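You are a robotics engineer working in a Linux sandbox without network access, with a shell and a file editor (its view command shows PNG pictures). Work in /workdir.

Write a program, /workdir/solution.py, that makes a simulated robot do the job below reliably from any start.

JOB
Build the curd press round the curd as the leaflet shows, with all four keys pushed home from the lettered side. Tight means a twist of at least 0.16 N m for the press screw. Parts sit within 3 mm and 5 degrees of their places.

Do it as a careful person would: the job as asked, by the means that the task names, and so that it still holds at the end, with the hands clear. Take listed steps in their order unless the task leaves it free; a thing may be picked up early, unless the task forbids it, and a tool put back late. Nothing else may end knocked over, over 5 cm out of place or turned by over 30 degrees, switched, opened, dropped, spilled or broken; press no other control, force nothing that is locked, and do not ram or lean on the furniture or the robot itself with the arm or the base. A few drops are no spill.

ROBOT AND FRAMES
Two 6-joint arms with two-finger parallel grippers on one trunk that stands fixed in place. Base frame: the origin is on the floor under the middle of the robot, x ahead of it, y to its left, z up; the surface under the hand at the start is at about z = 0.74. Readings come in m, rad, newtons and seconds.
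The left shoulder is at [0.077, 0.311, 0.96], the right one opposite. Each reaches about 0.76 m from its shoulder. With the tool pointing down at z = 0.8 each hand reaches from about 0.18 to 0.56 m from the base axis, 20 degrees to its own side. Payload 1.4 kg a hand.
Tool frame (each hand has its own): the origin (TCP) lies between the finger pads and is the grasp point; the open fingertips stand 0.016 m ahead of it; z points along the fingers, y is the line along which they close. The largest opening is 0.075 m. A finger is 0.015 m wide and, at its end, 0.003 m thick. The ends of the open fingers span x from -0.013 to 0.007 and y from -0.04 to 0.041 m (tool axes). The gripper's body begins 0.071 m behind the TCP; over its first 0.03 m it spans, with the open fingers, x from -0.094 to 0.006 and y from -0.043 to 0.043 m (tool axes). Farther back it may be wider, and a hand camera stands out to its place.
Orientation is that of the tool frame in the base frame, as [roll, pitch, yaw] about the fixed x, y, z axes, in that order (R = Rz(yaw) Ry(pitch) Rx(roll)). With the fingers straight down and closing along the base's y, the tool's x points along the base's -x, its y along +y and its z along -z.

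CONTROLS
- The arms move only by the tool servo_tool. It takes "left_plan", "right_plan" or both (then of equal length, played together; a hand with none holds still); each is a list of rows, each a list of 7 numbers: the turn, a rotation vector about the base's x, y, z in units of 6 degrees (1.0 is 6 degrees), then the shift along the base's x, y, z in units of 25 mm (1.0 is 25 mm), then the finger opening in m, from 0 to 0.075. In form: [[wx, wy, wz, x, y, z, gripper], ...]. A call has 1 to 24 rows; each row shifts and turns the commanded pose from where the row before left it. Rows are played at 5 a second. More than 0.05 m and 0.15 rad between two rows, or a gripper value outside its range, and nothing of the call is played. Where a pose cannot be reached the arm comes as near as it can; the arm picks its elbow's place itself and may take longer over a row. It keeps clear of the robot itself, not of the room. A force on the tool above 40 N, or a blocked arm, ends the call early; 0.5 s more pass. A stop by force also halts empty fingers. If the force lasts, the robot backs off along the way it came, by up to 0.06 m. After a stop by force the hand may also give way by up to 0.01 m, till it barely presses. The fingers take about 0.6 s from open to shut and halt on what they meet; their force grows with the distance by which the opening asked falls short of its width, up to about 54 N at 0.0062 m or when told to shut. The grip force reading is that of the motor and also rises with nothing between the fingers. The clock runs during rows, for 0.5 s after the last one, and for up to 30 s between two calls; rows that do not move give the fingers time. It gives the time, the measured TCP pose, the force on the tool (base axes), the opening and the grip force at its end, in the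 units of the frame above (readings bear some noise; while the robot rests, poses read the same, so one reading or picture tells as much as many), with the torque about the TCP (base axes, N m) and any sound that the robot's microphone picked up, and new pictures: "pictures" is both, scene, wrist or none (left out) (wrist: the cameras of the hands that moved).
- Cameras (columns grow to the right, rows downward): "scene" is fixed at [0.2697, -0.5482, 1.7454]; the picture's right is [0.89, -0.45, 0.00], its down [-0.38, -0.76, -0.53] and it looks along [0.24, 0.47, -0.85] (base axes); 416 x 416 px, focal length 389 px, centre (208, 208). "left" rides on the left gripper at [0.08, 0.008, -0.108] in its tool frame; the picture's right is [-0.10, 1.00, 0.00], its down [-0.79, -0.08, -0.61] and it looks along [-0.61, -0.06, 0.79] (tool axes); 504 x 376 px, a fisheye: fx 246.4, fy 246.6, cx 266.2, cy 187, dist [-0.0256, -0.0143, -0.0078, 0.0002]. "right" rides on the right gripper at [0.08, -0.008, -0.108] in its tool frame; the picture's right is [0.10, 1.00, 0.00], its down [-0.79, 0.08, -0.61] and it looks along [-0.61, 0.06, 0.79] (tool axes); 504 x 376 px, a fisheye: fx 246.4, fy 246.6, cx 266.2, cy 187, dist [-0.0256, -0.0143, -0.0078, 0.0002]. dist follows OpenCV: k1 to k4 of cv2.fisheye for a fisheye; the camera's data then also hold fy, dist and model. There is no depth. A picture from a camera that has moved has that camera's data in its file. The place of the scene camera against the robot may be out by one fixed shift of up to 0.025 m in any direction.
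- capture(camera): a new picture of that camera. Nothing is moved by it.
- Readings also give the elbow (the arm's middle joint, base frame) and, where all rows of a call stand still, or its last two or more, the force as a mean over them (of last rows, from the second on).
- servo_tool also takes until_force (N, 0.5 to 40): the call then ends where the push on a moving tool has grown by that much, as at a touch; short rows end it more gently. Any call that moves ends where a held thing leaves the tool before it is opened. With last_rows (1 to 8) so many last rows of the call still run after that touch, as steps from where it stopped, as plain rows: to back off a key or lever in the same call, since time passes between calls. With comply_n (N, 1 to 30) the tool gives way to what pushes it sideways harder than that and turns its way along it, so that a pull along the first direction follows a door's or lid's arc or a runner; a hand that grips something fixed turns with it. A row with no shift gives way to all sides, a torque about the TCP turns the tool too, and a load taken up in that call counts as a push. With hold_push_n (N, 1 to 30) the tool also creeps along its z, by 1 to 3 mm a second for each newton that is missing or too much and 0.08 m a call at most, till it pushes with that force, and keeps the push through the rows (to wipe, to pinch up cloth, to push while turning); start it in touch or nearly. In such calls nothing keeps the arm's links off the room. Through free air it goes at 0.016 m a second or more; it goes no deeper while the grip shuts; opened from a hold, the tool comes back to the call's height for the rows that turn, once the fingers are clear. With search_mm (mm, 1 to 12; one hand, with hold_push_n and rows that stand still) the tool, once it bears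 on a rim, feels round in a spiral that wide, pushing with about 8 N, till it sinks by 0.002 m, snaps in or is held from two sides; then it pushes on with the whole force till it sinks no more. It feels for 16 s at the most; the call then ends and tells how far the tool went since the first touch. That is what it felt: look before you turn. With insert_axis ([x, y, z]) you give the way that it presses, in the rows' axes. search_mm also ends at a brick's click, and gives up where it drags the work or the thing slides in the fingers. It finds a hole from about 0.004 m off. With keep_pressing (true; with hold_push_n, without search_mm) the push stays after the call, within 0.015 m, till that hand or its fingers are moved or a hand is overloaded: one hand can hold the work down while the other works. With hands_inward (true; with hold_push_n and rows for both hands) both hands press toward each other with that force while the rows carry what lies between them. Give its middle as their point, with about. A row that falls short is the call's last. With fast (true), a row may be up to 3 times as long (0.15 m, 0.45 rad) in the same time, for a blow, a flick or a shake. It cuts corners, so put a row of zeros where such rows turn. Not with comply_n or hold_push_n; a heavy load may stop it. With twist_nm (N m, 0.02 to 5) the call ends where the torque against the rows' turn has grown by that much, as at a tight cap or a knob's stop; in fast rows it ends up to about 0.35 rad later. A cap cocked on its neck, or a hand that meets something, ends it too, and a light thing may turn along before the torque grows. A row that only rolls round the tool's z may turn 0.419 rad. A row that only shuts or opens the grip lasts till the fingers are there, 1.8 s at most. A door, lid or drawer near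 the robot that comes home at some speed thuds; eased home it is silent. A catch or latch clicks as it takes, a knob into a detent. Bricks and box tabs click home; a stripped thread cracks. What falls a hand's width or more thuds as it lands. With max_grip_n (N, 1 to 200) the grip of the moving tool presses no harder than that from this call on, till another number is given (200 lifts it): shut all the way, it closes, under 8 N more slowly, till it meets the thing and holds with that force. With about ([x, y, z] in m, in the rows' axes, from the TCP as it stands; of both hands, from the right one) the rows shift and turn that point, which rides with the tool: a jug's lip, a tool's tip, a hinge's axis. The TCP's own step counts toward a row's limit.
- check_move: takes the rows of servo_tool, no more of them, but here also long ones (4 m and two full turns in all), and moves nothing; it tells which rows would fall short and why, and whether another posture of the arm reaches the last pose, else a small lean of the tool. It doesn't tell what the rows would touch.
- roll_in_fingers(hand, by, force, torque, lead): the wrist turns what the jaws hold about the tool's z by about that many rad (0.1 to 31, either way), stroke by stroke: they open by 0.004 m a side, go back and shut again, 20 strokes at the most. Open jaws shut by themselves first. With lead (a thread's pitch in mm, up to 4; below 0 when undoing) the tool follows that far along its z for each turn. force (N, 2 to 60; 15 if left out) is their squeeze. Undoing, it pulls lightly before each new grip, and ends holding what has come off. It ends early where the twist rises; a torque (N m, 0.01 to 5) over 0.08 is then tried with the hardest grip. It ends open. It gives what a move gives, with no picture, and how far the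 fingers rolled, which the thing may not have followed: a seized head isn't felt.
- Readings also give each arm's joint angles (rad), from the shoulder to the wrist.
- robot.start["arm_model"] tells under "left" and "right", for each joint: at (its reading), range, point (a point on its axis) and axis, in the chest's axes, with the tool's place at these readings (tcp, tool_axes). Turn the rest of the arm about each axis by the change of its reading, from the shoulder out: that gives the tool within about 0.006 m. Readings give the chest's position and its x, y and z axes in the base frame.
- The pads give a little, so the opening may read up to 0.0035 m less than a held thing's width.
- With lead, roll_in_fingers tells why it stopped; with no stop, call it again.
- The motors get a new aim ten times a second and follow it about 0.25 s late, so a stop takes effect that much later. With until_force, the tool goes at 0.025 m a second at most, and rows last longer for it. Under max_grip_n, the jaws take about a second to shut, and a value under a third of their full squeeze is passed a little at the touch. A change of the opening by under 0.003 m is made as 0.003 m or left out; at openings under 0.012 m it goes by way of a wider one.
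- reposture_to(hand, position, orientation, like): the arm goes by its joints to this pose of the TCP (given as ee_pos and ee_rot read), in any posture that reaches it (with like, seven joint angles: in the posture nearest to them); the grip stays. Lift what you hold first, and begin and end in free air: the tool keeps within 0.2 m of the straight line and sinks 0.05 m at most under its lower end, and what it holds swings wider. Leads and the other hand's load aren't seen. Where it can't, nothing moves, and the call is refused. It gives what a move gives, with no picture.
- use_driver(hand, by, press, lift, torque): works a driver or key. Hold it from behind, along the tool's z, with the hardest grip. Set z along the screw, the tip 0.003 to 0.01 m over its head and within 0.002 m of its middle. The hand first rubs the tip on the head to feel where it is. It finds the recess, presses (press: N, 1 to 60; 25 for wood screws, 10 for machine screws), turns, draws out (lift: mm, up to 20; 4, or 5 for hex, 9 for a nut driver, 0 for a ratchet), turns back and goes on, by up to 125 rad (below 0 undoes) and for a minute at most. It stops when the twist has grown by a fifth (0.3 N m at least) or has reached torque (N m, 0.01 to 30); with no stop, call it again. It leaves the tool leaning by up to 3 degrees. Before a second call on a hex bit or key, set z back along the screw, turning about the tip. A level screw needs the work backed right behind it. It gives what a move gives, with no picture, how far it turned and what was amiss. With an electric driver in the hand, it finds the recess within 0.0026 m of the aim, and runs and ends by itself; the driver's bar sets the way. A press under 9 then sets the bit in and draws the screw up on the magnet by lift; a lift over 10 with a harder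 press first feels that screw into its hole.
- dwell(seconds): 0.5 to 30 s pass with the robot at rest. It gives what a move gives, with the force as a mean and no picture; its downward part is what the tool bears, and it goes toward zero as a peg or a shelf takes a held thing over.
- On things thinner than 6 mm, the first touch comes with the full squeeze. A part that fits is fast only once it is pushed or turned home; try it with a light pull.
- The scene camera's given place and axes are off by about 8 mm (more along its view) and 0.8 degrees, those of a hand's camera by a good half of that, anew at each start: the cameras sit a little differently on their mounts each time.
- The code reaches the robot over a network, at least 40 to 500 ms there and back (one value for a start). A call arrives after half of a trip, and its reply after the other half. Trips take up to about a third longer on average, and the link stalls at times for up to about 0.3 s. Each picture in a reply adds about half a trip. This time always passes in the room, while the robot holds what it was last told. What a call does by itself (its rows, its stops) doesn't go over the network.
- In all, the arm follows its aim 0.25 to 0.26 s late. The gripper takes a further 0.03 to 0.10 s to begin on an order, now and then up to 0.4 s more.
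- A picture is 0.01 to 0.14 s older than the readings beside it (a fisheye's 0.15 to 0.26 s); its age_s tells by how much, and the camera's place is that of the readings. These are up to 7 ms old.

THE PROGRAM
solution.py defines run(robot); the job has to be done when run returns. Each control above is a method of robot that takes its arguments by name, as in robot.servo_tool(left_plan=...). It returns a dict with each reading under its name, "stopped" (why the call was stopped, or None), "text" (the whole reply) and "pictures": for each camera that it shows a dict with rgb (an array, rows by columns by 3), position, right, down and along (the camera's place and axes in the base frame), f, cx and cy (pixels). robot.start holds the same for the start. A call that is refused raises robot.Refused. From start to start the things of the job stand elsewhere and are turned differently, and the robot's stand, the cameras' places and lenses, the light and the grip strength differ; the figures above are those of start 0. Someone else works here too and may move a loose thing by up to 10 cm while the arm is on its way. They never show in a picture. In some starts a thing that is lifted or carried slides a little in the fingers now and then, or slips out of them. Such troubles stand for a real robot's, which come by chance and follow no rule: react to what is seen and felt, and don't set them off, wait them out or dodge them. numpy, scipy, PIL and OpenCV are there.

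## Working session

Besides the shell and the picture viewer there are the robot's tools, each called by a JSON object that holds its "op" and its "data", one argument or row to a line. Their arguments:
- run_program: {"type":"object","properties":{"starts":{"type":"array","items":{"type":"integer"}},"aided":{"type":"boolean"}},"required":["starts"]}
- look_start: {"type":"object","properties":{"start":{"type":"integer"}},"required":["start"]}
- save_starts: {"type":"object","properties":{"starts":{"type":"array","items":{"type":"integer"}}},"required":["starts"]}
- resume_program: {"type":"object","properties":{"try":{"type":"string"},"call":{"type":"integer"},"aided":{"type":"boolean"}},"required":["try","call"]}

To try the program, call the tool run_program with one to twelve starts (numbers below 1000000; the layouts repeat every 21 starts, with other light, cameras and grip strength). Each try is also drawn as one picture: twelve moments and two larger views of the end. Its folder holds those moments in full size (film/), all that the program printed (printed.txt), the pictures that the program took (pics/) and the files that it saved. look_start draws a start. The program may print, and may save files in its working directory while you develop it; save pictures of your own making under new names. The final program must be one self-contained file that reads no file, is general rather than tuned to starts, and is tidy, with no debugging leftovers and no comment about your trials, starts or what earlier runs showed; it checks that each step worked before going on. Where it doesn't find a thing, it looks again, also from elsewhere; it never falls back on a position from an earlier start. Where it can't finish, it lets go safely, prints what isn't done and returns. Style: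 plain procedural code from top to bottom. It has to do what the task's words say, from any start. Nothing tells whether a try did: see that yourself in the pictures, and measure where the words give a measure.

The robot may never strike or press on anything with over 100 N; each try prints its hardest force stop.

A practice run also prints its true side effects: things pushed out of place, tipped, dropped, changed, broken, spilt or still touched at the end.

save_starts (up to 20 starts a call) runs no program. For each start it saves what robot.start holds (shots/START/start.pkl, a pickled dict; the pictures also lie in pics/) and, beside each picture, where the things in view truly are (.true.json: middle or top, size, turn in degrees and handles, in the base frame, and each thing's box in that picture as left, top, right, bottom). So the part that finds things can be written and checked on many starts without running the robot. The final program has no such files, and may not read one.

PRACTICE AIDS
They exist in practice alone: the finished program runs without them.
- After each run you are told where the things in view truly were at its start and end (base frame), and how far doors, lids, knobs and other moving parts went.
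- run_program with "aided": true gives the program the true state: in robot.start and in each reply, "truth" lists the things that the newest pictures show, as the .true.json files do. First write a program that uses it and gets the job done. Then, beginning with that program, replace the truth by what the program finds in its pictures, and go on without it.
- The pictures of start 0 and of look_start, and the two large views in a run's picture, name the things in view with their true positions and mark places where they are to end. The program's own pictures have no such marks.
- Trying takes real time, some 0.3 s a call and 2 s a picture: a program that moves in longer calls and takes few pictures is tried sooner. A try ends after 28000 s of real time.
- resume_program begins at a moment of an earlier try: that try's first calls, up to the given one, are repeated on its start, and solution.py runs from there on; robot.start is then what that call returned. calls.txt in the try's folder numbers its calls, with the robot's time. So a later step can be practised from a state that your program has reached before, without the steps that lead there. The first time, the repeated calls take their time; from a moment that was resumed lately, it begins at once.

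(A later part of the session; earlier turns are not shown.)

```bash
cd /workdir; cat src/a_geom.py src/c_parts.py src/e_hand.py src/f_state.py
```

```text
"""Builds the curd press of the leaflet round the curd.

Every part is found by fitting its edges in the pictures of the hand cameras. One Kalman filter holds
the poses of the parts and the errors of the arms, so that each part is put in its place relative to
what it has to fit into. Poses are 4 x 4 matrices, in m and rad.
"""
import itertools
from types import SimpleNamespace

import cv2
import numpy as np
from scipy.optimize import linprog
from scipy.spatial.transform import Rotation

cv2.setNumThreads(1)

MM = 0.001
DEG = np.pi / 180
TABLE = 0.74
TRAY = 0.75
WIDE = 0.075
HANDS = ("left", "right")
SIDE = {"left": 1, "right": -1}
BOTH = (-1, 1)
X, Y, Z = np.eye(3)
DOWN = np.diag([-1.0, 1.0, -1.0])

job = SimpleNamespace()


class Trouble(Exception):
    """A step that did not work."""


# ---------------------------------------------------------------- poses (one, or arrays of them)

def round_axis(axis, angle):
    R = np.zeros(np.shape(angle) + (3, 3))
    i, j = (axis + 1) % 3, (axis + 2) % 3
    R[..., axis, axis] = 1
    R[..., i, i] = R[..., j, j] = np.cos(angle)
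    R[..., j, i] = np.sin(angle)
    R[..., i, j] = -R[..., j, i]
    return R


def rx(angle):
    return round_axis(0, angle)


def ry(angle):
    return round_axis(1, angle)


def rz(angle):
    return round_axis(2, angle)


def turn(vector):
    return Rotation.from_rotvec(vector).as_matrix()


def turn_of(R):
    return Rotation.from_matrix(R).as_rotvec()


def frame(p=(0, 0, 0), R=np.eye(3)):
    T = np.zeros(np.broadcast_shapes(np.shape(p)[:-1], np.shape(R)[:-2]) + (4, 4))
    T[..., :3, :3], T[..., :3, 3], T[..., 3, 3] = R, p, 1
    return T


def inv(T):
    R = np.swapaxes(T[..., :3, :3], -1, -2)
    return frame(-(R @ T[..., :3, 3:])[..., 0], R)


def carry(T, points):
    points = np.asarray(points, float)
    return points @ np.swapaxes(T[..., :3, :3], -1, -2) + (T[..., :3, 3] if points.ndim == 1 else T[..., None, :3, 3])


def shifted(T, by):
    return frame(T[..., :3, 3] + by, T[..., :3, :3])


def nudged(T, six):
    """T turned about its own origin by the first three of six and shifted by the rest, in the outer axes."""
    return frame(T[..., :3, 3] + six[..., 3:], turn(six[..., :3]) @ T[..., :3, :3])


def gap(A, B):
    """The nudge that takes A to B."""
    return np.concatenate([turn_of(B[..., :3, :3] @ np.swapaxes(A[..., :3, :3], -1, -2)), B[..., :3, 3] - A[..., :3, 3]], -1)


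def between(A, B, count):
    return nudged(A, np.linspace(0, 1, count)[:, None] * gap(A, B))


def pivot(point, vector):
    """The motion that turns by a rotation vector about a point."""
    return frame(point, turn(vector)) @ frame(-np.asarray(point, float))


def yaw_of(T):
    return np.arctan2(T[1, 0], T[0, 0])


def wrap(angle, period=2 * np.pi):
    return (angle + period / 2) % period - period / 2


def norm(v):
    return np.linalg.norm(v, axis=-1)


def unit(v):
    return v / (norm(v)[..., None] + 1e-12)


def aim(yaw, lean=0.0, roll=0.0):
    """Tool orientation, from degrees: fingers down, leaning by lean toward the direction yaw, then rolled."""
    return rz(yaw * DEG) @ ry(-lean * DEG) @ rz(roll * DEG) @ DOWN


# ---------------------------------------------------------------- the arms' kinematics

JOINT_LOW = np.array([-2.58, -1.53, 0.24, -1.536, 0.035, -2.059])
JOINT_HIGH = np.array([3.01, 2.05, 3.05, 1.536, 3.107, 2.059])
JOINT_FLEX = np.array([0.13, 0.13, 0.13, 0.067, 0.067, 0.067])
JOINT_STIFFNESS = np.array([80, 80, 80, 10, 10, 10]) / (1 + JOINT_FLEX)
JOINT_BACKLASH = np.array([1.6, 0, 0, 0, 0.5, 0]) * 1e-3
JOINT_STICKING = np.array([4.2, 6.0, 1.8, 2.1, 4.9, 3.0]) * 1e-3
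UPPER_ARM = np.array([0, 0, 0.264])
FOREARM = np.array([0.245, 0, 0.06])
WRIST = 0.074
WRIST_TO_TCP = np.array([0.044, 0, 0.1663])


def chain(side, q):
    """The joints' axes and points on them, and the tool's pose, all from the shoulder."""
    R = rz(-side * q[..., 0])
    p = 0.02 * R[..., 0]
    axes, points = [-side * R[..., 2]], [0 * p]
    for angle, link in ((q[..., 1], UPPER_ARM), (q[..., 2] - np.pi / 2, FOREARM), (q[..., 3] - np.pi / 2, -WRIST * Z)):
        axes.append(R[..., 1])
        points.append(p)
        R = R @ ry(angle)
        p = p + R @ link
    axes.append(side * R[..., 0])
    R = R @ rx(side * (q[..., 4] - np.pi / 2))
    axes.append(side * R[..., 2])
    R = R @ rz(side * q[..., 5]) @ DOWN
    return np.stack(axes, -2), np.stack(points + [p, p], -2), frame(p + R @ WRIST_TO_TCP, R)


def joints_for(side, T):
    """Joint angles for a tool pose given from the shoulder; NaN where the arm is too short."""
    w = T[..., :3, 3] - T[..., :3, :3] @ WRIST_TO_TCP
    heading = np.arctan2(w[..., 1], w[..., 0])
    M = rz(-heading) @ T[..., :3, :3] @ DOWN
    pitch = np.arctan2(M[..., 0, 2], M[..., 2, 2])
    x, z = np.hypot(w[..., 0], w[..., 1]) - 0.02 + WRIST * np.sin(pitch), w[..., 2] + WRIST * np.cos(pitch)
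    a, b = norm(UPPER_ARM), norm(FOREARM)
    cosine = (x * x + z * z - a * a - b * b) / (2 * a * b)
    bend = np.arccos(np.where(np.abs(cosine) < 1, cosine, np.nan))
    lift = np.arctan2(x, z) - np.arctan2(b * np.sin(bend), a + b * cosine)
    elbow = bend + np.arctan2(FOREARM[2], FOREARM[0])
    return np.stack([-side * heading, lift, elbow, pitch - lift - elbow + np.pi,
                     np.pi / 2 - side * np.arcsin(np.clip(M[..., 1, 2], -1, 1)), side * np.arctan2(M[..., 1, 0], M[..., 1, 1])], -1)


def leeway(q):
    """How far the nearest joint is from its limit, or the arm from being stretched; below 0 out of reach."""
    free = np.minimum(np.minimum(q - JOINT_LOW, JOINT_HIGH - q).min(-1), 0.5 * (q[..., 2] - 0.4))
    return np.nan_to_num(np.minimum(free, 1.25 - np.abs(q[..., 4] - np.pi / 2)), nan=-1.0)


def nominal_mount(side):
    along = unit(np.array([-0.61, -0.061 * side, 0.79]))
    right = np.array([-0.1 * side, 1, 0])
    right = unit(right - along * (right @ along))
    return frame([0.08, 0.008 * side, -0.108], np.column_stack([right, np.cross(along, right), along]))
def key_shape(shank):
    """A key along y, from the shoulder of its head; the tip is tapered."""
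    taper = [((4 * a, shank - 5, 4 * b), (2.2 * a, shank, 2.2 * b)) for a in BOTH for b in BOTH]
    return shape([block(16, 22, -8, 8, y=-11), block(8, shank - 5, -4, 4, y=(shank - 5) / 2), block(4.4, 5, -2.2, 2.2, y=shank - 2.5)],
                 lines=taper, skip=[block(9, 4.9, -5, 5, y=shank - 5 + 2.45)], fillet=1)


def square(size, z):
    return [((a * size / 2, b * size / 2, z), (-b * size / 2, a * size / 2, z)) for a in BOTH for b in BOTH]


BASE = shape([block(270, 130, -40, 0)],
             [block(26.6, 26.6, -32, 1, x=100 * s) for s in BOTH] + [block(140.6, 14.4, -12, 1, y=37.4 * s) for s in BOTH]
             + [block(89, 58, -3, 1)] + [block(9, 110, -23.2, -14.2, x=100 * s, y=-20) for s in BOTH], step=4)
PLATE = shape([block(88, 57, 0, 11)], [block(3, 70, 8, 12, x=12.1 * (i - 2.5)) for i in range(6)])
PLATE.weights[(np.abs(PLATE.points[:, :2]) < np.array([43, 28]) * MM).all(1)] *= 0.3
CURD = shape([block(84, 54, 0, 40)], skip=[block(9, 9, z - 4.5, z + 4.5, 42 * a, 27 * b) for a in BOTH for b in BOTH for z in (0, 40)], fillet=4)
SIDE_BOARD = shape([block(140, 14, 0, 74)], [block(10.8, 10, -1, 75, x=50 * s, y=7) for s in BOTH])
END_BOARD = shape([block(9.8, 70, 0, 62)], fillet=1.5)
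FOLLOWER = shape([block(88, 59, 0, 10)], rounds=[(0, 0, 16, 10, 31), (0, 0, 9.3, 31, 31)])
PAD = shape([], rounds=[(0, 0, 9, 0, 19)], fillet=1.6)
UPRIGHT = shape([block(26, 26, 0, 132.5), block(18, 18, 132.5, 174), block(12, 12, 174, 178)],
                [block(9, 40, z - 4.5, z + 4.5) for z in (13, 159.5)], skip=[block(20, 20, 173.9, 177.9)])
LONG_KEY = key_shape(88)
SHORT_KEY = key_shape(42)
BEAM = shape([block(250, 40, 0, 22)], [block(19, 19, -1, 23, x=100 * s) for s in BOTH], [(0, 0, 7.9, 22, 22)], square(22, 22), step=3)
SCREW = shape([block(56, 13.4, 46, 64)], rounds=[(0, 0, 7.1, 0, 37.5), (0, 0, 12, 37.5, 46)], fillet=2)
HOLDER = shape([], rounds=[(0, 0, 14, 0, 20), (0, 0, 7.8, 20, 20)])
TRAYS = {"left": shape([block(276.6, 291.3, -10, 0)], step=5), "right": shape([block(283, 288.6, -10, 0)], step=5)}
CLEATS = {"left": [block(26, 32, 0, 12, x, y) for x in (56.3, 111.3) for y in (65, -90.5)],
          "right": [block(6, 22, 0, 4, x, y) for x, y in ((-32, 114.6), (-32, 64.6), (-76, 14.6), (-76, -35.4))]}

FLAT = np.eye(3)
ON_SIDE = rx(90 * DEG)
ALONG_X = rz(-90 * DEG)


def kind(form, colour, *rests):
    """rests: the ways a part may lie, each as its orientation, the heights of its outlines in mm and its period in degrees."""
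    return SimpleNamespace(form=form, colour=colour, rests=rests)


KINDS = {
    "left tray": kind(TRAYS["left"], "pale", (rz(-30 * DEG), [5], 60)),
    "right tray": kind(TRAYS["right"], "pale", (rz(-30 * DEG), [5], 60)),
    "base": kind(BASE, "oak", (FLAT, [40], 180)),
    "beam": kind(BEAM, "walnut", (FLAT, [21], 180)),
    "long key": kind(LONG_KEY, "red", (FLAT, [11], 360)),
    "short key": kind(SHORT_KEY, "blue", (FLAT, [11], 360)),
    "curd": kind(CURD, "white", (FLAT, [39], 180)),
    "plate": kind(PLATE, "walnut", (FLAT, [7.9], 180)),
    "side board": kind(SIDE_BOARD, "oak", (FLAT, [73], 360)),
    "end board": kind(END_BOARD, "walnut", (FLAT, [61], 180)),
    "upright": kind(UPRIGHT, "oak", (ON_SIDE @ rz(90 * DEG), [21], 360)),
    "follower": kind(FOLLOWER, "oak", (FLAT, [9, 30], 180)),
    "holder": kind(HOLDER, "oak", (FLAT, [19], 1)),
    "screw": kind(SCREW, "black", (ON_SIDE, [11], 360), (FLAT, [62], 180)),
    "pad": kind(PAD, "brass", (FLAT, [18], 1), (ON_SIDE, [9], 180))}

# The racks and rests of the trays: what each is made for, where (mm) and how turned.
RACKS = {
    "left": [(name, (x, y, 0), R) for name, y, R in (("side board", 65, ALONG_X), ("end board", -90.5, FLAT)) for x in (56.3, 111.3)],
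    "right": [("long key", (-108, y, 8), ALONG_X) for y in (114.6, 64.6)] + [("short key", (-108, y, 8), ALONG_X) for y in (14.6, -35.4)]
    + [("upright", (x, 124.4, 13), ON_SIDE @ rz(90 * DEG)) for x in (0, 52)] + [("holder", (-87.4, -98.8, 0), FLAT)]}


# ---------------------------------------------------------------- the gripper in its own camera

FINGER_OUTLINES = np.array([
    [[-48, 1.0, -41], [-40.9, 1.7, -26.2], [-6.3, 0.1, 14.2], [7.5, 0.2, 16.3], [7.8, 2.0, 15.5], [8.0, 6.3, -12.7], [8.7, 23.2, -54.2], [8.3, 23.7, -62]],
    [[-46.7, 1.9, -32.4], [-28, 1.0, -10.3], [-9.7, 0.0, 11.8], [7.5, 0.2, 16.3], [7.8, 2.0, 15.5], [8.1, 6.7, -12.9], [8.1, 22.3, -50.1], [5.1, 24.4, -64.8]]])


def finger_outlines(arm):
    """The two fingers' outlines, as their camera sees them, in mm in the tool's frame."""
    return [(line + [0, arm.width / MM / 2, 0]) * [1, s * arm.side, 1] for line, s in zip(FINGER_OUTLINES, BOTH)]


def mask_gripper(view, arm):
    def trace(line):
        points = np.concatenate([np.linspace(a, b, 5) for a, b in zip(line, line[1:])])
        return np.round(pixels(view, carry(inv(arm.camera.local), points * MM))).astype(np.int32)

    covered = np.zeros_like(view.clear)
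    for line in finger_outlines(arm):
        cv2.fillPoly(covered, [trace(np.vstack([line, line[-1] - 15 * Z, line[0] - 15 * Z]))], 1)
    rail = trace(np.array([[6, y, -62] for y in (-200, -50, 0, 50, 200)]))
    cv2.fillPoly(covered, [np.vstack([rail, [[600, 500], [-100, 500]]]).astype(np.int32)], 1)
    view.clear[cv2.dilate(covered, cv2.getStructuringElement(cv2.MORPH_ELLIPSE, (7, 7))) > 0] = 0


# ---------------------------------------------------------------- what is known: a tree of poses and their joint covariance

SKEW = 1.5 * DEG
WOBBLE = 0.35 * DEG


class Node(SimpleNamespace):
    """A pose in the tree; it equals only itself."""
    __eq__, __hash__ = object.__eq__, object.__hash__


def spread(turns, shifts, axes=np.eye(3)):
    """The covariance of a pose known within turns (degrees) and shifts (mm) along the axes."""
    R = np.kron(np.eye(2), axes[:3, :3])
    return R @ np.diag(np.r_[np.ones(3) * turns * DEG, np.ones(3) * shifts * MM] ** 2) @ R.T


def add_node(parent, local, covariance, **more):
    first = len(job.covariance)
    job.covariance = np.pad(job.covariance, (0, len(covariance)))
    job.covariance[first:, first:] = covariance
    job.nodes.append(Node(parent=parent, local=local, slot=slice(first, len(job.covariance)), errors=None, **more))
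    return job.nodes[-1]


def add_arm(name):
    """An arm hangs on a shoulder and carries a camera; each of its joints reads off by a fixed and a changing angle."""
    side = SIDE[name]
    shoulder = add_node(None, frame([0.06, 0.3 * side, 0.96], rx(0.3 * DEG * side) @ ry(-0.7 * DEG)), spread(0.5, 3))
    arm = add_node(shoulder, None, np.diag(np.repeat([SKEW, WOBBLE], 6) ** 2), name=name, side=side, held=None, view=None,
                   command=None, opening=WIDE, read=np.zeros(6), play=np.zeros(6))
    arm.errors = np.zeros(12)
    arm.camera = add_node(arm, nominal_mount(side), spread(0.5, 4.5))
    return arm


def attach(thing, parent, local, covariance):
    """Forget all that was known of where a thing is, and put it anew on a parent (None: the room)."""
    job.covariance[thing.slot] = job.covariance[:, thing.slot] = 0
    job.covariance[thing.slot, thing.slot] = covariance
    thing.parent, thing.local = parent, local


def loosen(thing, covariance):
    job.covariance[thing.slot, thing.slot] += covariance


def true_joints(arm, q):
    return q + arm.errors[:6] + arm.errors[6:]


def pose_of(node):
    if node is None:
        return np.eye(4)
    return pose_of(node.parent) @ (node.local if node.errors is None else chain(node.side, true_joints(node, node.q))[2])


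def lever(offset):
    """What a nudge of a rigid body amounts to at a point that lies off its origin."""
    M = np.eye(6)
    M[3:, :3] = np.cross(np.eye(3), offset).T
    return M


def joint_jacobian(side, q):
    axes, points, T = chain(side, q)
    return np.swapaxes(np.concatenate([axes, np.cross(axes, T[..., None, :3, 3] - points)], -1), -1, -2)


def sensitivity(node, point):
    """How each unknown nudges a node, taken at a point that rides with it."""
    J = np.zeros((6, len(job.covariance)))
    while node is not None:
        own = lever(point - pose_of(node)[:3, 3]) @ np.kron(np.eye(2), pose_of(node.parent)[:3, :3])
        J[:, node.slot] = own if node.errors is None else np.tile(own @ joint_jacobian(node.side, true_joints(node, node.q)), 2)
        node = node.parent
    return J


def relation(node, other, point=None):
    """The sensitivity and the covariance of a node's pose relative to another."""
    point = pose_of(node)[:3, 3] if point is None else point
    H = sensitivity(node, point) - sensitivity(other, point)
    return H, H @ job.covariance @ H.T


def learn(H, before, off, after):
    """Take in that a relation, known within before, has turned out to be off by off, within after."""
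    gain = job.covariance @ H.T @ np.linalg.inv(before)
    job.covariance -= gain @ (before - after) @ gain.T
    job.covariance = (job.covariance + job.covariance.T) / 2
    change = gain @ off
    for node in job.nodes:
        if node.errors is not None:
            node.errors = node.errors + change[node.slot]
        elif node.local is not None:
            node.local = nudged(node.local, change[node.slot])


def age_wobble(arm):
    """What was learnt of the changing part of an arm's errors fades as its posture changes."""
    keep = np.exp(-0.5 * (norm(arm.q - arm.q_seen) / 0.8) ** 2 - 0.008 * (norm(arm.q - arm.q_seen) > 0.002))
    rows = np.arange(arm.slot.start + 6, arm.slot.stop)
    arm.errors[6:] *= keep
    job.covariance[rows] *= keep
    job.covariance[:, rows] *= keep
    job.covariance[rows, rows] += (1 - keep ** 2) * WOBBLE ** 2
    arm.q_seen = arm.q


def take_readings(reply):
    """The joints' angles are what the motors read, less backlash and flexing. An arm without a command is commanded to where it is."""
    for arm in job.arms:
        tool = frame(reply[arm.name + "_ee_pos"], Rotation.from_euler("xyz", reply[arm.name + "_ee_rot"]).as_matrix())
        read = joints_for(arm.side, shifted(tool, -np.array([0.06, 0.3 * arm.side, 0.96])))
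        if np.isnan(read).any():
            read = np.delete(reply[arm.name + "_joint angles"], 2)
        if arm.command is None:
            arm.command, arm.slack = read, np.zeros(6)
        arm.play = np.where(np.abs(read - arm.read) < 0.01, np.clip(arm.play + (read - arm.read) / 0.001, -1, 1), arm.slack)
        arm.read, arm.q = read, read - arm.play * JOINT_BACKLASH - (arm.command - read) * JOINT_FLEX
        arm.width, arm.twist = reply[arm.name + "_gripper_width"], reply[arm.name + "_ft_torque"][2]


# ---------------------------------------------------------------- seeing things

def take_view(arm, picture):
    age_wobble(arm)
    arm.view = make_view(picture)
    other = other_arm(arm)
    arm.view.camera, arm.view.screens = arm.camera, arm_solids(other, other.q, other.width)
    mask_gripper(arm.view, arm)


def edges_only(points, tangents, weights):
    return SimpleNamespace(points=points, tangents=tangents, weights=weights, bevels=0 * points, boxes=np.zeros((0, 2, 3)), tubes=[])


def find_camera(arm, picture):
    """Learn how the camera sits on the gripper from the outline of the fingers."""
    fingers = shape([block(1, 1, -200, -199)], lines=[pair for line in finger_outlines(arm) for pair in zip(line, line[1:])])
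    view, tool = make_view(picture), pose_of(arm)
    view.pose = pose_of(arm.camera)
    H, before = relation(arm, arm.camera)
    before += spread(0.4, [0.3, 0.3, 0.6], tool)
    found = locate(view, fingers, tool, np.linalg.inv(before), reach=24)
    learn(H, before, gap(tool, found.pose), np.linalg.inv(found.info))


def is_known(node):
    return node is None or node in job.arms or (node.local is not None and is_known(node.parent))


def known_things():
    return [thing for thing in job.things if is_known(thing)]


def in_the_way(thing, view):
    """The other things, with their poses, that may hide a part of this one."""
    points = carry(pose_of(thing), thing.form.points[::max(1, len(thing.form.points) // 80)])
    others = [(other.form, pose_of(other)) for other in known_things() if other is not thing] + view.screens
    return [(form, T) for form, T in others
            if hidden_by(np.array([[form.low, form.high]]), carry(inv(T), view.pose[:3, 3]), carry(inv(T), points), 8 * MM).any()]


def expectation(view, thing, point):
    """The relation of a thing to a camera, with what no picture can tell added to its covariance."""
    H, covariance = relation(thing, view.camera, point)
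    sight = point - view.pose[:3, 3]
    covariance += spread(0.15, 0.1 + 0.7 * norm(sight))
    covariance[3:, 3:] += np.outer(sight, sight) * 0.003 ** 2
    return H, covariance


def doubt_in_pixels(view, covariance, T, point):
    """How far a point that rides with a pose may be from where it is expected in a picture."""
    sight = point - view.pose[:3, 3]
    across = (np.eye(3) - np.outer(unit(sight), unit(sight))) @ lever(point - T[:3, 3])[3:]
    return np.sqrt(np.linalg.eigvalsh(across @ covariance @ across.T)[-1]) / norm(sight) * view.focal[0]


def get_bearings(view):
    """Learn roughly where a camera is from all the things at rest that it sees, taken as one."""
    view.pose = pose_of(view.camera)
    seen = []
    for thing in known_things():
        T = pose_of(thing)
        if thing.parent not in job.arms and is_clear(view, pixels(view, carry(inv(view.pose) @ T, thing.form.points[::5]))).any():
            points, tangents, weights = outline(view, thing.form, T, in_the_way(thing, view))
            seen.append((weights @ drawn(view, T, points, tangents)[2], thing, carry(T, points), tangents @ T[:3, :3].T, weights))
    if sum(item[0] for item in seen) < 150:
        return
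    anchor = max(seen, key=lambda item: item[0])[1]
    points, tangents, weights = (np.concatenate([item[i] for item in seen]) for i in (2, 3, 4))
    T, thin = frame(points.mean(0)), len(points) // 700 + 1
    H, before = expectation(view, anchor, T[:3, 3])
    doubt = doubt_in_pixels(view, before, T, T[:3, 3])
    if doubt > 1.5:
        scene = edges_only(points[::thin] - T[:3, 3], tangents[::thin] * thin, weights[::thin])
        found = locate(view, scene, T, np.linalg.inv(before), reach=min(30, 6 + 3 * doubt))
        if found.score > 0.3:
            seen_to = np.linalg.inv(np.linalg.inv(found.info - np.linalg.inv(before) + firmness(30, 300)) + spread(0.3, 0.8))
            after = np.linalg.inv(np.linalg.inv(before) + seen_to)
            learn(H, before, gap(T, found.pose), after)


def sighting(view, thing):
    """Fit a thing in a picture, near where it is believed to be."""
    view.pose, T = pose_of(view.camera), pose_of(thing)
    H, before = expectation(view, thing, T[:3, 3])
    doubt = doubt_in_pixels(view, before, T, carry(T, middle_of(thing.form)))
    others = in_the_way(thing, view)
    if doubt > 2:
        found = locate(view, thing.form, T, np.linalg.inv(before), others, min(30, 3 + 2 * doubt))
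    else:
        found = fit(view, thing.form, T, np.linalg.inv(before), others, (3, 2, 1.5, 1.0, 0.7))
    found.lesson = H, before, gap(T, found.pose), np.linalg.inv(found.info)
    return found
```

```bash
cd /workdir; cat src/g_find.py src/h_room.py
```

```text
# ---------------------------------------------------------------- finding things

# Each colour in log(red / green), log(green / blue) and log brightness: its mean, its scatter, and how the first two go with the third.
COLOURS = {
    "pale": ((0.15, 0.32, 5.11), (0.045, 0.07, 0.28), (-0.22, -0.35)),
    "oak": ((0.32, 0.56, 4.69), (0.065, 0.11, 0.45), (-0.26, -0.24)),
    "walnut": ((0.45, 0.45, 4.13), (0.11, 0.12, 0.5), (-0.14, -0.09)),
    "white": ((0.05, 0.12, 5.25), (0.04, 0.05, 0.26), (-0.1, -0.26)),
    "red": ((0.82, 0.29, 4.31), (0.16, 0.11, 0.4), (-0.22, -0.18)),
    "blue": ((-0.2, -0.16, 4.62), (0.14, 0.11, 0.4), (-0.06, 0.05)),
    "brass": ((0.3, 1.1, 4.52), (0.09, 0.22, 0.4), (-0.29, -0.42)),
    "black": ((0.09, 0.13, 3.9), (0.07, 0.09, 0.45), (0.0, -0.05)),
    "green": ((-0.21, 0.18, 5.02), (0.07, 0.06, 0.4), (0.15, -0.15))}
PASSES_FOR = {"pale": {"oak": 0.4, "white": 0.8}, "oak": {"pale": 0.5, "walnut": 0.4}, "walnut": {"oak": 0.25, "red": 0.2}, "white": {"pale": 0.1}}


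def likeness(rgb, colour):
    """How much pixels look like a colour, from 0 to 1."""
    logs = np.log(np.asarray(rgb, np.float32) + 12)
    a, b, bright = logs[..., 0] - logs[..., 1], logs[..., 1] - logs[..., 2], logs.mean(-1)
    odds = {}
    for name, (mean, scatter, slope) in COLOURS.items():
        c = bright - mean[2]
        square = ((a - mean[0] - slope[0] * c) / scatter[0]) ** 2 + ((b - mean[1] - slope[1] * c) / scatter[1]) ** 2 + (c / scatter[2]) ** 2
        odds[name] = (1 + square / 12) ** -7.5 / float(np.prod(scatter)) ** 0.5
    return sum(odds[name] * share for name, share in {colour: 1.0, **PASSES_FOR.get(colour, {})}.items()) / sum(odds.values())


def colour_match(view, thing, T):
    """How well the colour of a thing shows on its visible faces."""
    skin = thing.form.skin[::max(1, len(thing.form.skin) // 400)]
    if thing in job.trays:
        rim = thing.kind.form.points[thing.kind.form.points[:, 2] > -0.1 * MM]
        inner, outer = (pixels(view, carry(inv(view.pose) @ T, rim * scale)) for scale in (0.95, 1.09))
        both = is_clear(view, inner) & is_clear(view, outer)
        return float(np.mean(likeness(sample(view.rgb, inner), "pale") * likeness(sample(view.rgb, outer), "green") * both) / max(both.mean(), 0.1))
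    skin = skin[skin[:, 2] > 46 * MM] if thing.form is SCREW else skin
    for form, place in [(thing.form, T)] + in_the_way(thing, view):
        skin = skin[~hidden_by(form.boxes, carry(inv(place), view.pose[:3, 3]), carry(inv(place) @ T, skin), 0)]
    uv = pixels(view, carry(inv(view.pose) @ T, skin))
    uv = uv[is_clear(view, uv)]
    return float(likeness(sample(view.rgb, uv), thing.kind.colour).mean()) if len(uv) else 0.0


def silhouette(form, R, level):
    """Points round the outline, seen from above, of what reaches up to level, from the shape's middle; and their outward directions."""
    area = np.zeros((1000, 1000), np.uint8)
    boxes = (corners_of(form.boxes) - middle_of(form)) @ R.T
    for corners in boxes[boxes[..., 2].max(1) - boxes[..., 2].min() >= level * MM]:
        cv2.fillConvexPoly(area, cv2.convexHull(np.round(corners[:, :2] * 2000 + 500).astype(np.int32)), 1)
    ring = max(cv2.findContours(area, cv2.RETR_EXTERNAL, cv2.CHAIN_APPROX_NONE)[0], key=len)[:, 0]
    along = np.roll(ring, -3, 0) - np.roll(ring, 3, 0)
    some = np.linspace(0, len(ring), 36, endpoint=False).astype(int) + len(ring) // 72
    return (ring[some] - 500) / 2000, np.arctan2(along[some, 0], -along[some, 1])


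def accounted_for(view):
    """Where a picture shows the room beyond the table, or parts that are already known."""
    covered = np.zeros_like(view.clear)
    green = cv2.morphologyEx((likeness(view.rgb, "green") > 0.7).astype(np.uint8), cv2.MORPH_OPEN, np.ones((5, 5)))
    patches = [p for p in cv2.findContours(green, cv2.RETR_EXTERNAL, cv2.CHAIN_APPROX_SIMPLE)[0] if cv2.contourArea(p) > 2500]
    if patches:
        table = cv2.fillConvexPoly(covered.copy(), cv2.convexHull(np.vstack(patches)), 1)
        covered = 1 - cv2.dilate(table, np.ones((25, 25)))
    for thing in known_things():
        if thing not in job.trays:
            for box in thing.form.boxes:
                points = carry(inv(view.pose) @ pose_of(thing), np.stack(np.meshgrid(*np.linspace(*box, 3).T), -1).reshape(-1, 3))
                if points[:, 2].min() > 0:
                    cv2.fillConvexPoly(covered, cv2.convexHull(np.round(pixels(view, points)).astype(np.int32)), 1)
    return covered


def top_view(view, plane, cell, colour):
    """For a grid of points on a level: how much an edge shows there in each of twelve directions, and how much a colour."""
    uv = pixels(view, carry(inv(view.pose), plane))
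    clear = (cv2.erode(is_clear(view, uv).astype(np.uint8), np.ones((3, 3))) > 0) & (sample(view.taken, uv) == 0)
    rgb = sample(cv2.GaussianBlur(view.rgb, (0, 0), max(0.5, 0.3 * cell / MM)), uv).astype(np.float32)
    channels = cv2.transform(rgb, MIX)
    channels /= cv2.GaussianBlur(channels[..., 0], (0, 0), 2.0)[..., None] + 40
    du, dv = (cv2.Scharr(channels, -1, *order, scale=1 / 32) for order in ((1, 0), (0, 1)))
    cosine, sine = (du * du - dv * dv).sum(-1), (2 * du * dv).sum(-1)
    strength = np.hypot(cosine, sine) + (0.6 * EDGE_FLOOR) ** 2
    edges = [np.maximum(cosine * float(np.cos(2 * a)) + sine * float(np.sin(2 * a)), 0) / strength for a in np.arange(12) * np.pi / 12]
    return [np.where(clear, cv2.blur(edge ** 3, (3, 3)), 0.2) for edge in edges], np.where(clear, likeness(rgb, colour), 0.3)


def guesses(view, kind, R, levels, period, region, count):
    """The places within region where a top view of the picture looks most like a kind of part lying as R."""
    size = norm(kind.form.high - kind.form.low)
    cell = float(np.clip(size / 60, 1.5 * MM, 5 * MM))
    rim = int(size / 2 / cell) + 4
    xs, ys = (np.arange(a - rim * cell, b + rim * cell, cell) for a, b in zip(*region))
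    yaws = np.arange(0, period, np.clip(4 * cell / size / DEG, 3, 10)) * DEG
    merit = np.zeros((len(yaws), (len(ys) - 2 * rim) // 2, (len(xs) - 2 * rim) // 2), np.float32)

    def at(image, offset):
        j, i = rim + np.round(offset).astype(int)
        return image[i::2, j::2][:merit.shape[1], :merit.shape[2]]

    for level in levels:
        plane = np.stack(np.broadcast_arrays(xs[None], ys[:, None], (TABLE + TRAY) / 2 + level * MM), -1)
        edges, colour = top_view(view, plane, cell, kind.colour)
        points, outward = silhouette(kind.form, R, level)
        for total, yaw in zip(merit, yaws):
            for point, a in zip(points @ rz(yaw)[:2, :2].T / cell, outward + yaw):
                step = 2 * np.array([np.cos(a), np.sin(a)])
                total += at(edges[round(a / np.pi * 12) % 12], point) + 0.6 * at(colour, point - step) - 0.4 * at(colour, point + step)
    found = []
    for _ in range(count):
        k, i, j = np.unravel_index(merit.argmax(), merit.shape)
        point = plane[rim + 2 * i, rim + 2 * j]
        sight = point - view.pose[:3, 3]
        point = point + sight / sight[2] * (ground(point[None])[0] - (TABLE + TRAY) / 2) * (size < 0.28)
        found.append((merit[k, i, j] / len(levels), frame(point, rz(yaws[k]) @ R) @ frame(-middle_of(kind.form))))
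        merit[np.abs(wrap(yaws - yaws[k], period * DEG)) < 20 * DEG, max(0, i - 2):i + 3, max(0, j - 2):j + 3] = 0
    return found


def ground(points):
    """The height of the table or tray under points."""
    height = np.full(len(points), TABLE)
    for tray in job.trays:
        if tray.local is not None:
            height[(np.abs(carry(inv(tray.local), points))[:, :2] <= tray.form.high[:2]).all(1)] = TRAY
    return height


def settled(thing, T):
    """The pose in which a thing comes to rest from T, and how closely that is known."""
    form = thing.form
    if thing in job.trays or form is BASE:
        return frame([*T[:2, 3], TABLE + 45 * MM if form is BASE else TRAY], rz(yaw_of(T))), (0.2, 0.5)
    body = np.vstack([form.points, form.skin])
    centre = -8 * MM * Y if "key" in thing.name else 44 * MM * Z if form is SCREW else middle_of(form)
    for _ in range(3):
        points = carry(T, body)
        need = ground(points) - points[:, 2]
        arms = (points - carry(T, centre))[need > need.max() - 20 * MM]
        need = need[need > need.max() - 20 * MM]
        some = slice(None, None, max(1, len(need) // 250))
        tilt_x, tilt_y, rise = linprog([0, 0, 1], -np.column_stack([arms[:, 1], -arms[:, 0], np.ones(len(arms))])[some], -need[some],
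                                       bounds=[(-0.12, 0.12)] * 2 + [(None, None)]).x
        T = shifted(pivot(carry(T, centre), [tilt_x, tilt_y, 0]) @ T, rise * Z)
        if np.hypot(tilt_x, tilt_y) < 0.01:
            break
    heights = ground(np.vstack([carry(T, body) + 3 * MM * way for way in (X, -X, Y, -Y)]))
    return T, (5, 2.5) if np.ptp(heights) > 0 or form is SCREW else (1.5, 0.7) if "key" in thing.name else (0.4, 0.5)


def pad_at_rest(T):
    """The pad is alike at both ends and all round: its top is taken to be up, or toward the robot if it lies."""
    R = FLAT if abs(T[2, 2]) > 0.7 else rz(np.arctan2(T[0, 2], -T[1, 2]) % np.pi - np.pi) @ ON_SIDE
    middle = carry(T, middle_of(PAD))
    return frame([*middle[:2], ground(middle[None])[0] + 9.3 * MM], R) @ frame(-middle_of(PAD))


def lay(thing, T, yaw_doubt=4, place_doubt=5):
    """Believe that a thing lies at rest about at T."""
    T, (tilt_doubt, height_doubt) = settled(thing, pad_at_rest(T) if thing.form is PAD else T)
    M = lever(T[:3, 3] - carry(T, middle_of(thing.form)))
    attach(thing, None, T, M @ spread([tilt_doubt, tilt_doubt, yaw_doubt], [place_doubt, place_doubt, height_doubt]) @ M.T)


def overlaps(thing, T):
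    """Whether a thing at T would share its room with another part."""
    points = carry(T, thing.form.skin[::max(1, len(thing.form.skin) // 200)])
    return any(inside(carry(inv(pose_of(other)), points), other.form.boxes).mean() > 0.12
               for other in known_things() if other is not thing and other not in job.trays and other.form is not HOLDER)


def evidence(view, thing, found):
    """How well a fit bears out that the thing is there, from 0 to 1, and how much that counts."""
    whole = SimpleNamespace(**{**vars(view), "clear": np.ones_like(view.clear)})
    points, tangents, weights = outline(whole, thing.form, found.pose)
    if found.length < 25:
        return 0.0, 0.0
    share = found.length / max(found.length, weights @ drawn(view, found.pose, points, tangents)[2])
    sharpness = min(1.0, 0.3 / norm(found.pose[:3, 3] - view.pose[:3, 3]))
    return found.score * min(1.0, 0.4 + colour_match(view, thing, found.pose)) - 0.003 * found.strain, (share * sharpness) ** 2


def verdict(marks):
    score, weight = np.array(marks).T
    return (score @ weight + 0.03) / (weight.sum() + 0.15)


def find(thing, views, region, least=0.37, count=6):
    """Search the views for a thing within region; if it gets at least that mark, learn its pose."""
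    options, parent, local, thing.local = [], thing.parent, thing.local, None
    for view in views:
        view.pose = pose_of(view.camera)
        view.taken = accounted_for(view)
        for rest in thing.kind.rests:
            options += [(merit, T, view) for merit, T in guesses(view, thing.kind, *rest, region, count)]
    best, tried = (0.0, None), []
    for _, T, view in sorted(options, key=lambda o: -o[0]):
        if len(tried) >= 2 * count or any(norm(gap(T, U)[3:]) < 4 * MM and norm(gap(T, U)[:3]) < 6 * DEG for U in tried):
            continue
        lay(thing, T)
        if overlaps(thing, thing.local):
            continue
        tried.append(T)
        found = sighting(view, thing)
        marks = [evidence(view, thing, found)]
        if marks[0][0] < max(0.3, best[0] - 0.1):
            continue
        lay(thing, found.pose, 1.5, 1.5)
        marks += [evidence(other, thing, sighting(other, thing)) for other in views if other is not view]
        if verdict(marks) > best[0] and not overlaps(thing, thing.local):
            best = verdict(marks), thing.local
    thing.mark = best[0]
    if best[0] < least:
        attach(thing, parent, local, spread(2, 2))
        return False
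    lay(thing, best[1], 2, 2)
    for view in views:
        observe(view, thing)
    thing.lost, thing.seat = False, None
    return True


def credible(found):
    return found.score > 0.45 and found.length > 30 and found.strain < 40


def observe(view, thing):
    """Learn from a picture where a thing is, if it shows about where it is believed to be."""
    found = sighting(view, thing)
    if credible(found):
        learn(*found.lesson)


def keep_view(arm):
    """The arm's newest picture, with its camera's pose as an unknown of its own, so that it stays of use."""
    view, here = arm.view, pose_of(arm.camera)
    view.camera = add_node(None, here, np.zeros((6, 6)))
    copy = np.eye(len(job.covariance))
    copy[view.camera.slot] = sensitivity(arm.camera, here[:3, 3])
    job.covariance = copy @ job.covariance @ copy.T
    return view


def add_thing(name, side=0):
    job.things.append(add_node(None, None, np.zeros((6, 6)), name=name, kind=KINDS[name], form=KINDS[name].form, seat=None,
                               lost=True, side=side, takes=0, stopovers=[]))
    return job.things[-1]


def find_tray(arm, tray, views):
    """Find a tray by its outline and its racked parts together, and then each of these parts in its rack."""
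    racks = [(name, frame(np.array(place) * MM, R)) for name, place, R in RACKS[arm.name]]
    tray.form = laden(tray.kind.form, [(KINDS[name].form, T) for name, T in racks])
    found = any(find(tray, [view], side_region(arm, 0.3, 0.62, 0.15, 0.5)) for view in views)
    for view in views * found:
        get_bearings(view)
        observe(view, tray)
    tray.form = tray.kind.form
    if found:
        parts = [add_thing(name, arm.side) for name, _ in racks]
        for part, (_, T) in zip(parts, racks):
            attach(part, tray, T, spread([0.6, 0.6, 0.8], [1.2, 1.2, 0.4]))
            part.lost = False
        for part, view in itertools.product(parts, views):
            observe(view, part)
    return found


def side_region(arm, near=0.24, far=0.68, inner=0.0, outer=0.6):
    return (near, min(inner * arm.side, outer * arm.side)), (far, max(inner * arm.side, outer * arm.side))


def keyhole_signs(view, base):
    """For each keyhole that a picture could show, on either side: a vote for the base's lettered side being its -y, and its weight."""
    view.pose, T, votes = pose_of(view.camera), pose_of(base), []
    eye = carry(inv(T), view.pose[:3, 3])
    for end, side in itertools.product(BOTH, BOTH):
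        hole = np.array([100 * end, 65 * side, -18.7]) * MM
        patch = hole + np.array([[[x + dx, 0, dz] for dx in (-2, 0, 2) for dz in (-2, 0, 2)] for x in (0, -11, 11)]) * MM
        uv = pixels(view, carry(inv(view.pose) @ T, patch))
        size = 9 * MM * side * unit(eye - hole)[1] / norm(eye - hole) * view.focal[0]
        hidden = any(hidden_by(form.boxes, carry(inv(U), view.pose[:3, 3]), carry(inv(U) @ T, hole[None]), 4 * MM)[0] for form, U in in_the_way(base, view))
        if size > 2.5 and is_clear(view, uv).all() and not hidden:
            light = sample(view.rgb, uv).mean((1, 2)) + 3
            votes.append((-side * np.clip((0.85 - light[0] / light[1:].min()) / 0.15, -1, 1), size - 2))
    return votes


# ---------------------------------------------------------------- room to move

def solid(*blocks):
    return SimpleNamespace(boxes=np.array(blocks), low=np.min(blocks, (0, 1)), high=np.max(blocks, (0, 1)))


TRUNK = solid(block(280, 860, 800, 865, x=28), block(70, 70, 860, 1500, x=-30))
BEYOND_REACH = solid(*[block(400, 800, 740, top, x=near + 200, y=y) for near, top, y in ((690, 785, -400), (710, 835, -400), (740, 1000, -400), (760, 1000, 400))])
LINK = solid(block(300, 80, -40, 75, x=125))


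def gripper_solid(opening):
    reach = opening / MM / 2
    return solid(*[block(8 - back, thick, top, bottom, x=(8 + back) / 2, y=s * (reach + thick / 2)) for s in BOTH
                   for back, thick, top, bottom in ((-16, 4, 2, 16), (-30, 7, -14, 2), (-50, 15, -35, -14), (-78, 24, -60, -35))],
                 block(106, 100, -101, -60, x=-41), block(76, 76, -275, -101, x=-44), block(115, 40, -150, -100, x=48))


def gripper_balls(opening):
    """Balls, as x, y, z and radius in the tool's frame, that cover the gripper."""
    balls = [(x, s * (opening / MM / 2 + r), z, r) for s in BOTH
             for z, back, r in ((15.3, -8, 1.5), (8, -13, 2), (0, -20, 2.6), (-10, -28, 3.2), (-22, -38, 5), (-36, -54, 8), (-50, -70, 11.5))
             for x in np.linspace(back + r, 9 - r, 4)]
    balls += [(x, y, -76, 20) for x in (-78, -53, -28, -3) for y in (-34, 0, 34)]
    balls += [(-44, 0, -110, 48), (-44, 0, -160, 48), (87, 0, -117, 28), (55, 0, -128, 18), (25, 0, -135, 18)]
    return np.array(balls) * MM


def posture(arm, T):
    """The joint readings at which the tool truly is at T."""
    return joints_for(arm.side, inv(pose_of(arm.parent)) @ T) - true_joints(arm, 0)


def tool_at(arm, q):
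    return pose_of(arm.parent) @ chain(arm.side, true_joints(arm, q))[2]


def arm_solids(arm, q, opening):
    axes, points, T = chain(arm.side, true_joints(arm, q))
    shoulder = pose_of(arm.parent)
    links = [(unit(b - a), a) for a, b in zip(points[1:3], points[2:4])]
    return [(gripper_solid(opening), shoulder @ T)] + [
        (LINK, shoulder @ frame(start, np.column_stack([way, axes[1], np.cross(way, axes[1])]))) for way, start in links]


def other_arm(arm):
    return job.arms[arm is job.arms[0]]


def obstacles(*but):
    """The shapes and poses of all that the arms have to keep clear of, besides each other; a lost thing counts where it last was."""
    things = [(thing.form, pose_of(thing)) for thing in known_things() if thing not in but]
    cleats = [(solid(*CLEATS[hand]), tray.local) for hand, tray in zip(HANDS, job.trays) if tray.local is not None]
    return things + cleats + [(TRUNK, np.eye(4)), (BEYOND_REACH, np.eye(4))]


def box_distance(points, low, high):
    beyond = np.maximum(low.astype(np.float32) - points, points - high.astype(np.float32))
    outside = np.maximum(beyond, 0)
    return np.sqrt(np.einsum("ij,ij->i", outside, outside)) + np.minimum(np.maximum(np.maximum(beyond[:, 0], beyond[:, 1]), beyond[:, 2]), 0)


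def clearance(centres, radii, solids, far=50 * MM, floor=TABLE):
    """For each set of balls, the least distance to the table and the solids, up to far."""
    flat = centres.reshape(-1, 3).astype(np.float32)
    radii = np.broadcast_to(radii, centres.shape[:-1]).ravel().astype(np.float32)
    room = np.minimum(flat[:, 2] - floor - radii, far)
    for form, T in solids:
        corners = carry(T, corners_of([np.array([form.low, form.high])])[0])
        near = np.arange(len(flat))
        for axis in (2, 1, 0):
            near = near[np.abs(flat[near, axis] - corners[:, axis].mean()) < np.ptp(corners[:, axis]) / 2 + radii[near] + far]
        local = carry(inv(T), flat[near]).astype(np.float32)
        for box in form.boxes if len(near) else ():
            room[near] = np.minimum(room[near], box_distance(local, *box) - radii[near])
    return room.reshape(centres.shape[:-1]).min(-1, initial=far)


def arm_room(arm, q, opening, solids, load=(), floor=TABLE):
    """The clearance of an arm at each of the postures q; load are points that ride with the tool."""
    _, points, T = chain(arm.side, true_joints(arm, q))
    balls = np.vstack([gripper_balls(opening), np.pad(np.reshape(load, (-1, 3)), ((0, 0), (0, 1)))])
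    links = [points[..., 2, :] + share * (points[..., 3, :] - points[..., 2, :]) for share in (0, 0.25, 0.5, 0.75, 1)]
    centres = np.concatenate([carry(T, balls[:, :3]), np.stack(links, -2)], -2)
    return clearance(carry(pose_of(arm.parent), centres), np.r_[balls[:, 3], [55 * MM] * 5], solids, floor=floor)


def load_of(arm):
    if arm.held is None:
        return ()
    return carry(arm.held.local, arm.held.form.points[::max(1, len(arm.held.form.points) // 150)])


def raised(arm, q, height, inward):
    """A posture with the tool higher up and nearer the shoulder, leaning outward as far as that takes."""
    T = tool_at(arm, q)
    across = unit(np.cross(T[:3, 3] - pose_of(arm.parent)[:3, 3], Z))
    options = posture(arm, nudged(T, np.array([[*across * lean, *(np.cross(across, Z) * inward + height * Z)] for lean in np.arange(0, 1, 0.1)])))
    possible = (leeway(options) > min(0.05, leeway(q)) - 1e-6) & (np.abs(options - q).max(1) < 1.5)
    return options[possible.argmax()] if possible.any() else q - [0, height / 0.4, 0, 0, 0, 0]


def arch(start, over_start, over_goal, goal):
    t = np.linspace(0, 1, 16 + int(np.abs(goal - start) @ [25, 25, 20, 10, 10, 8]))[:, None]
    s = 1 - t
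    return s ** 5 * start + (5 * s ** 4 * t + 10 * s ** 3 * t ** 2) * over_start + (10 * s ** 2 * t ** 3 + 5 * s * t ** 4) * over_goal + t ** 5 * goal


def route(arm, goal, opening):
    """Postures that lead clear of everything to the posture goal, arching as high as needed; None if there are none."""
    other, load, ends = other_arm(arm), load_of(arm), np.array([arm.q, goal])
    hazards = [(obstacles(arm.held), 20 * MM), (arm_solids(other, other.q, other.width), 30 * MM)]
    rooms = [arm_room(arm, ends, opening, solids, load) for solids, _ in hazards]
    lifts = np.array([(0, 0), (30, 0), (60, 0), (100, 0), (70, 60), (150, 0), (140, 100), (220, 0), (200, 160)]) * MM
    overs = [[raised(arm, q, *lift) for lift in lifts] for q in ends]
    best = -7 * MM, None
    for i, j in sorted(itertools.product(range(len(lifts)), repeat=2), key=lambda pair: pair[0] ** 2 + pair[1] ** 2):
        path = arch(arm.q, overs[0][i], overs[1][j], goal)
        if leeway(path).min() < min(0.03, leeway(ends).min()) - 0.01:
            continue
        away = norm(tool_at(arm, path)[:, None, :3, 3] - tool_at(arm, ends)[:, :3, 3])
        spare = min((arm_room(arm, path, opening, solids, load) - np.minimum(wanted, (room - 1 * MM + 0.15 * away).min(1))).min()
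                    for (solids, wanted), room in zip(hazards, rooms))
        best = max(best, (spare, path), key=lambda pair: pair[0])
        if spare >= -1e-6:
            break
    return best[1]
```

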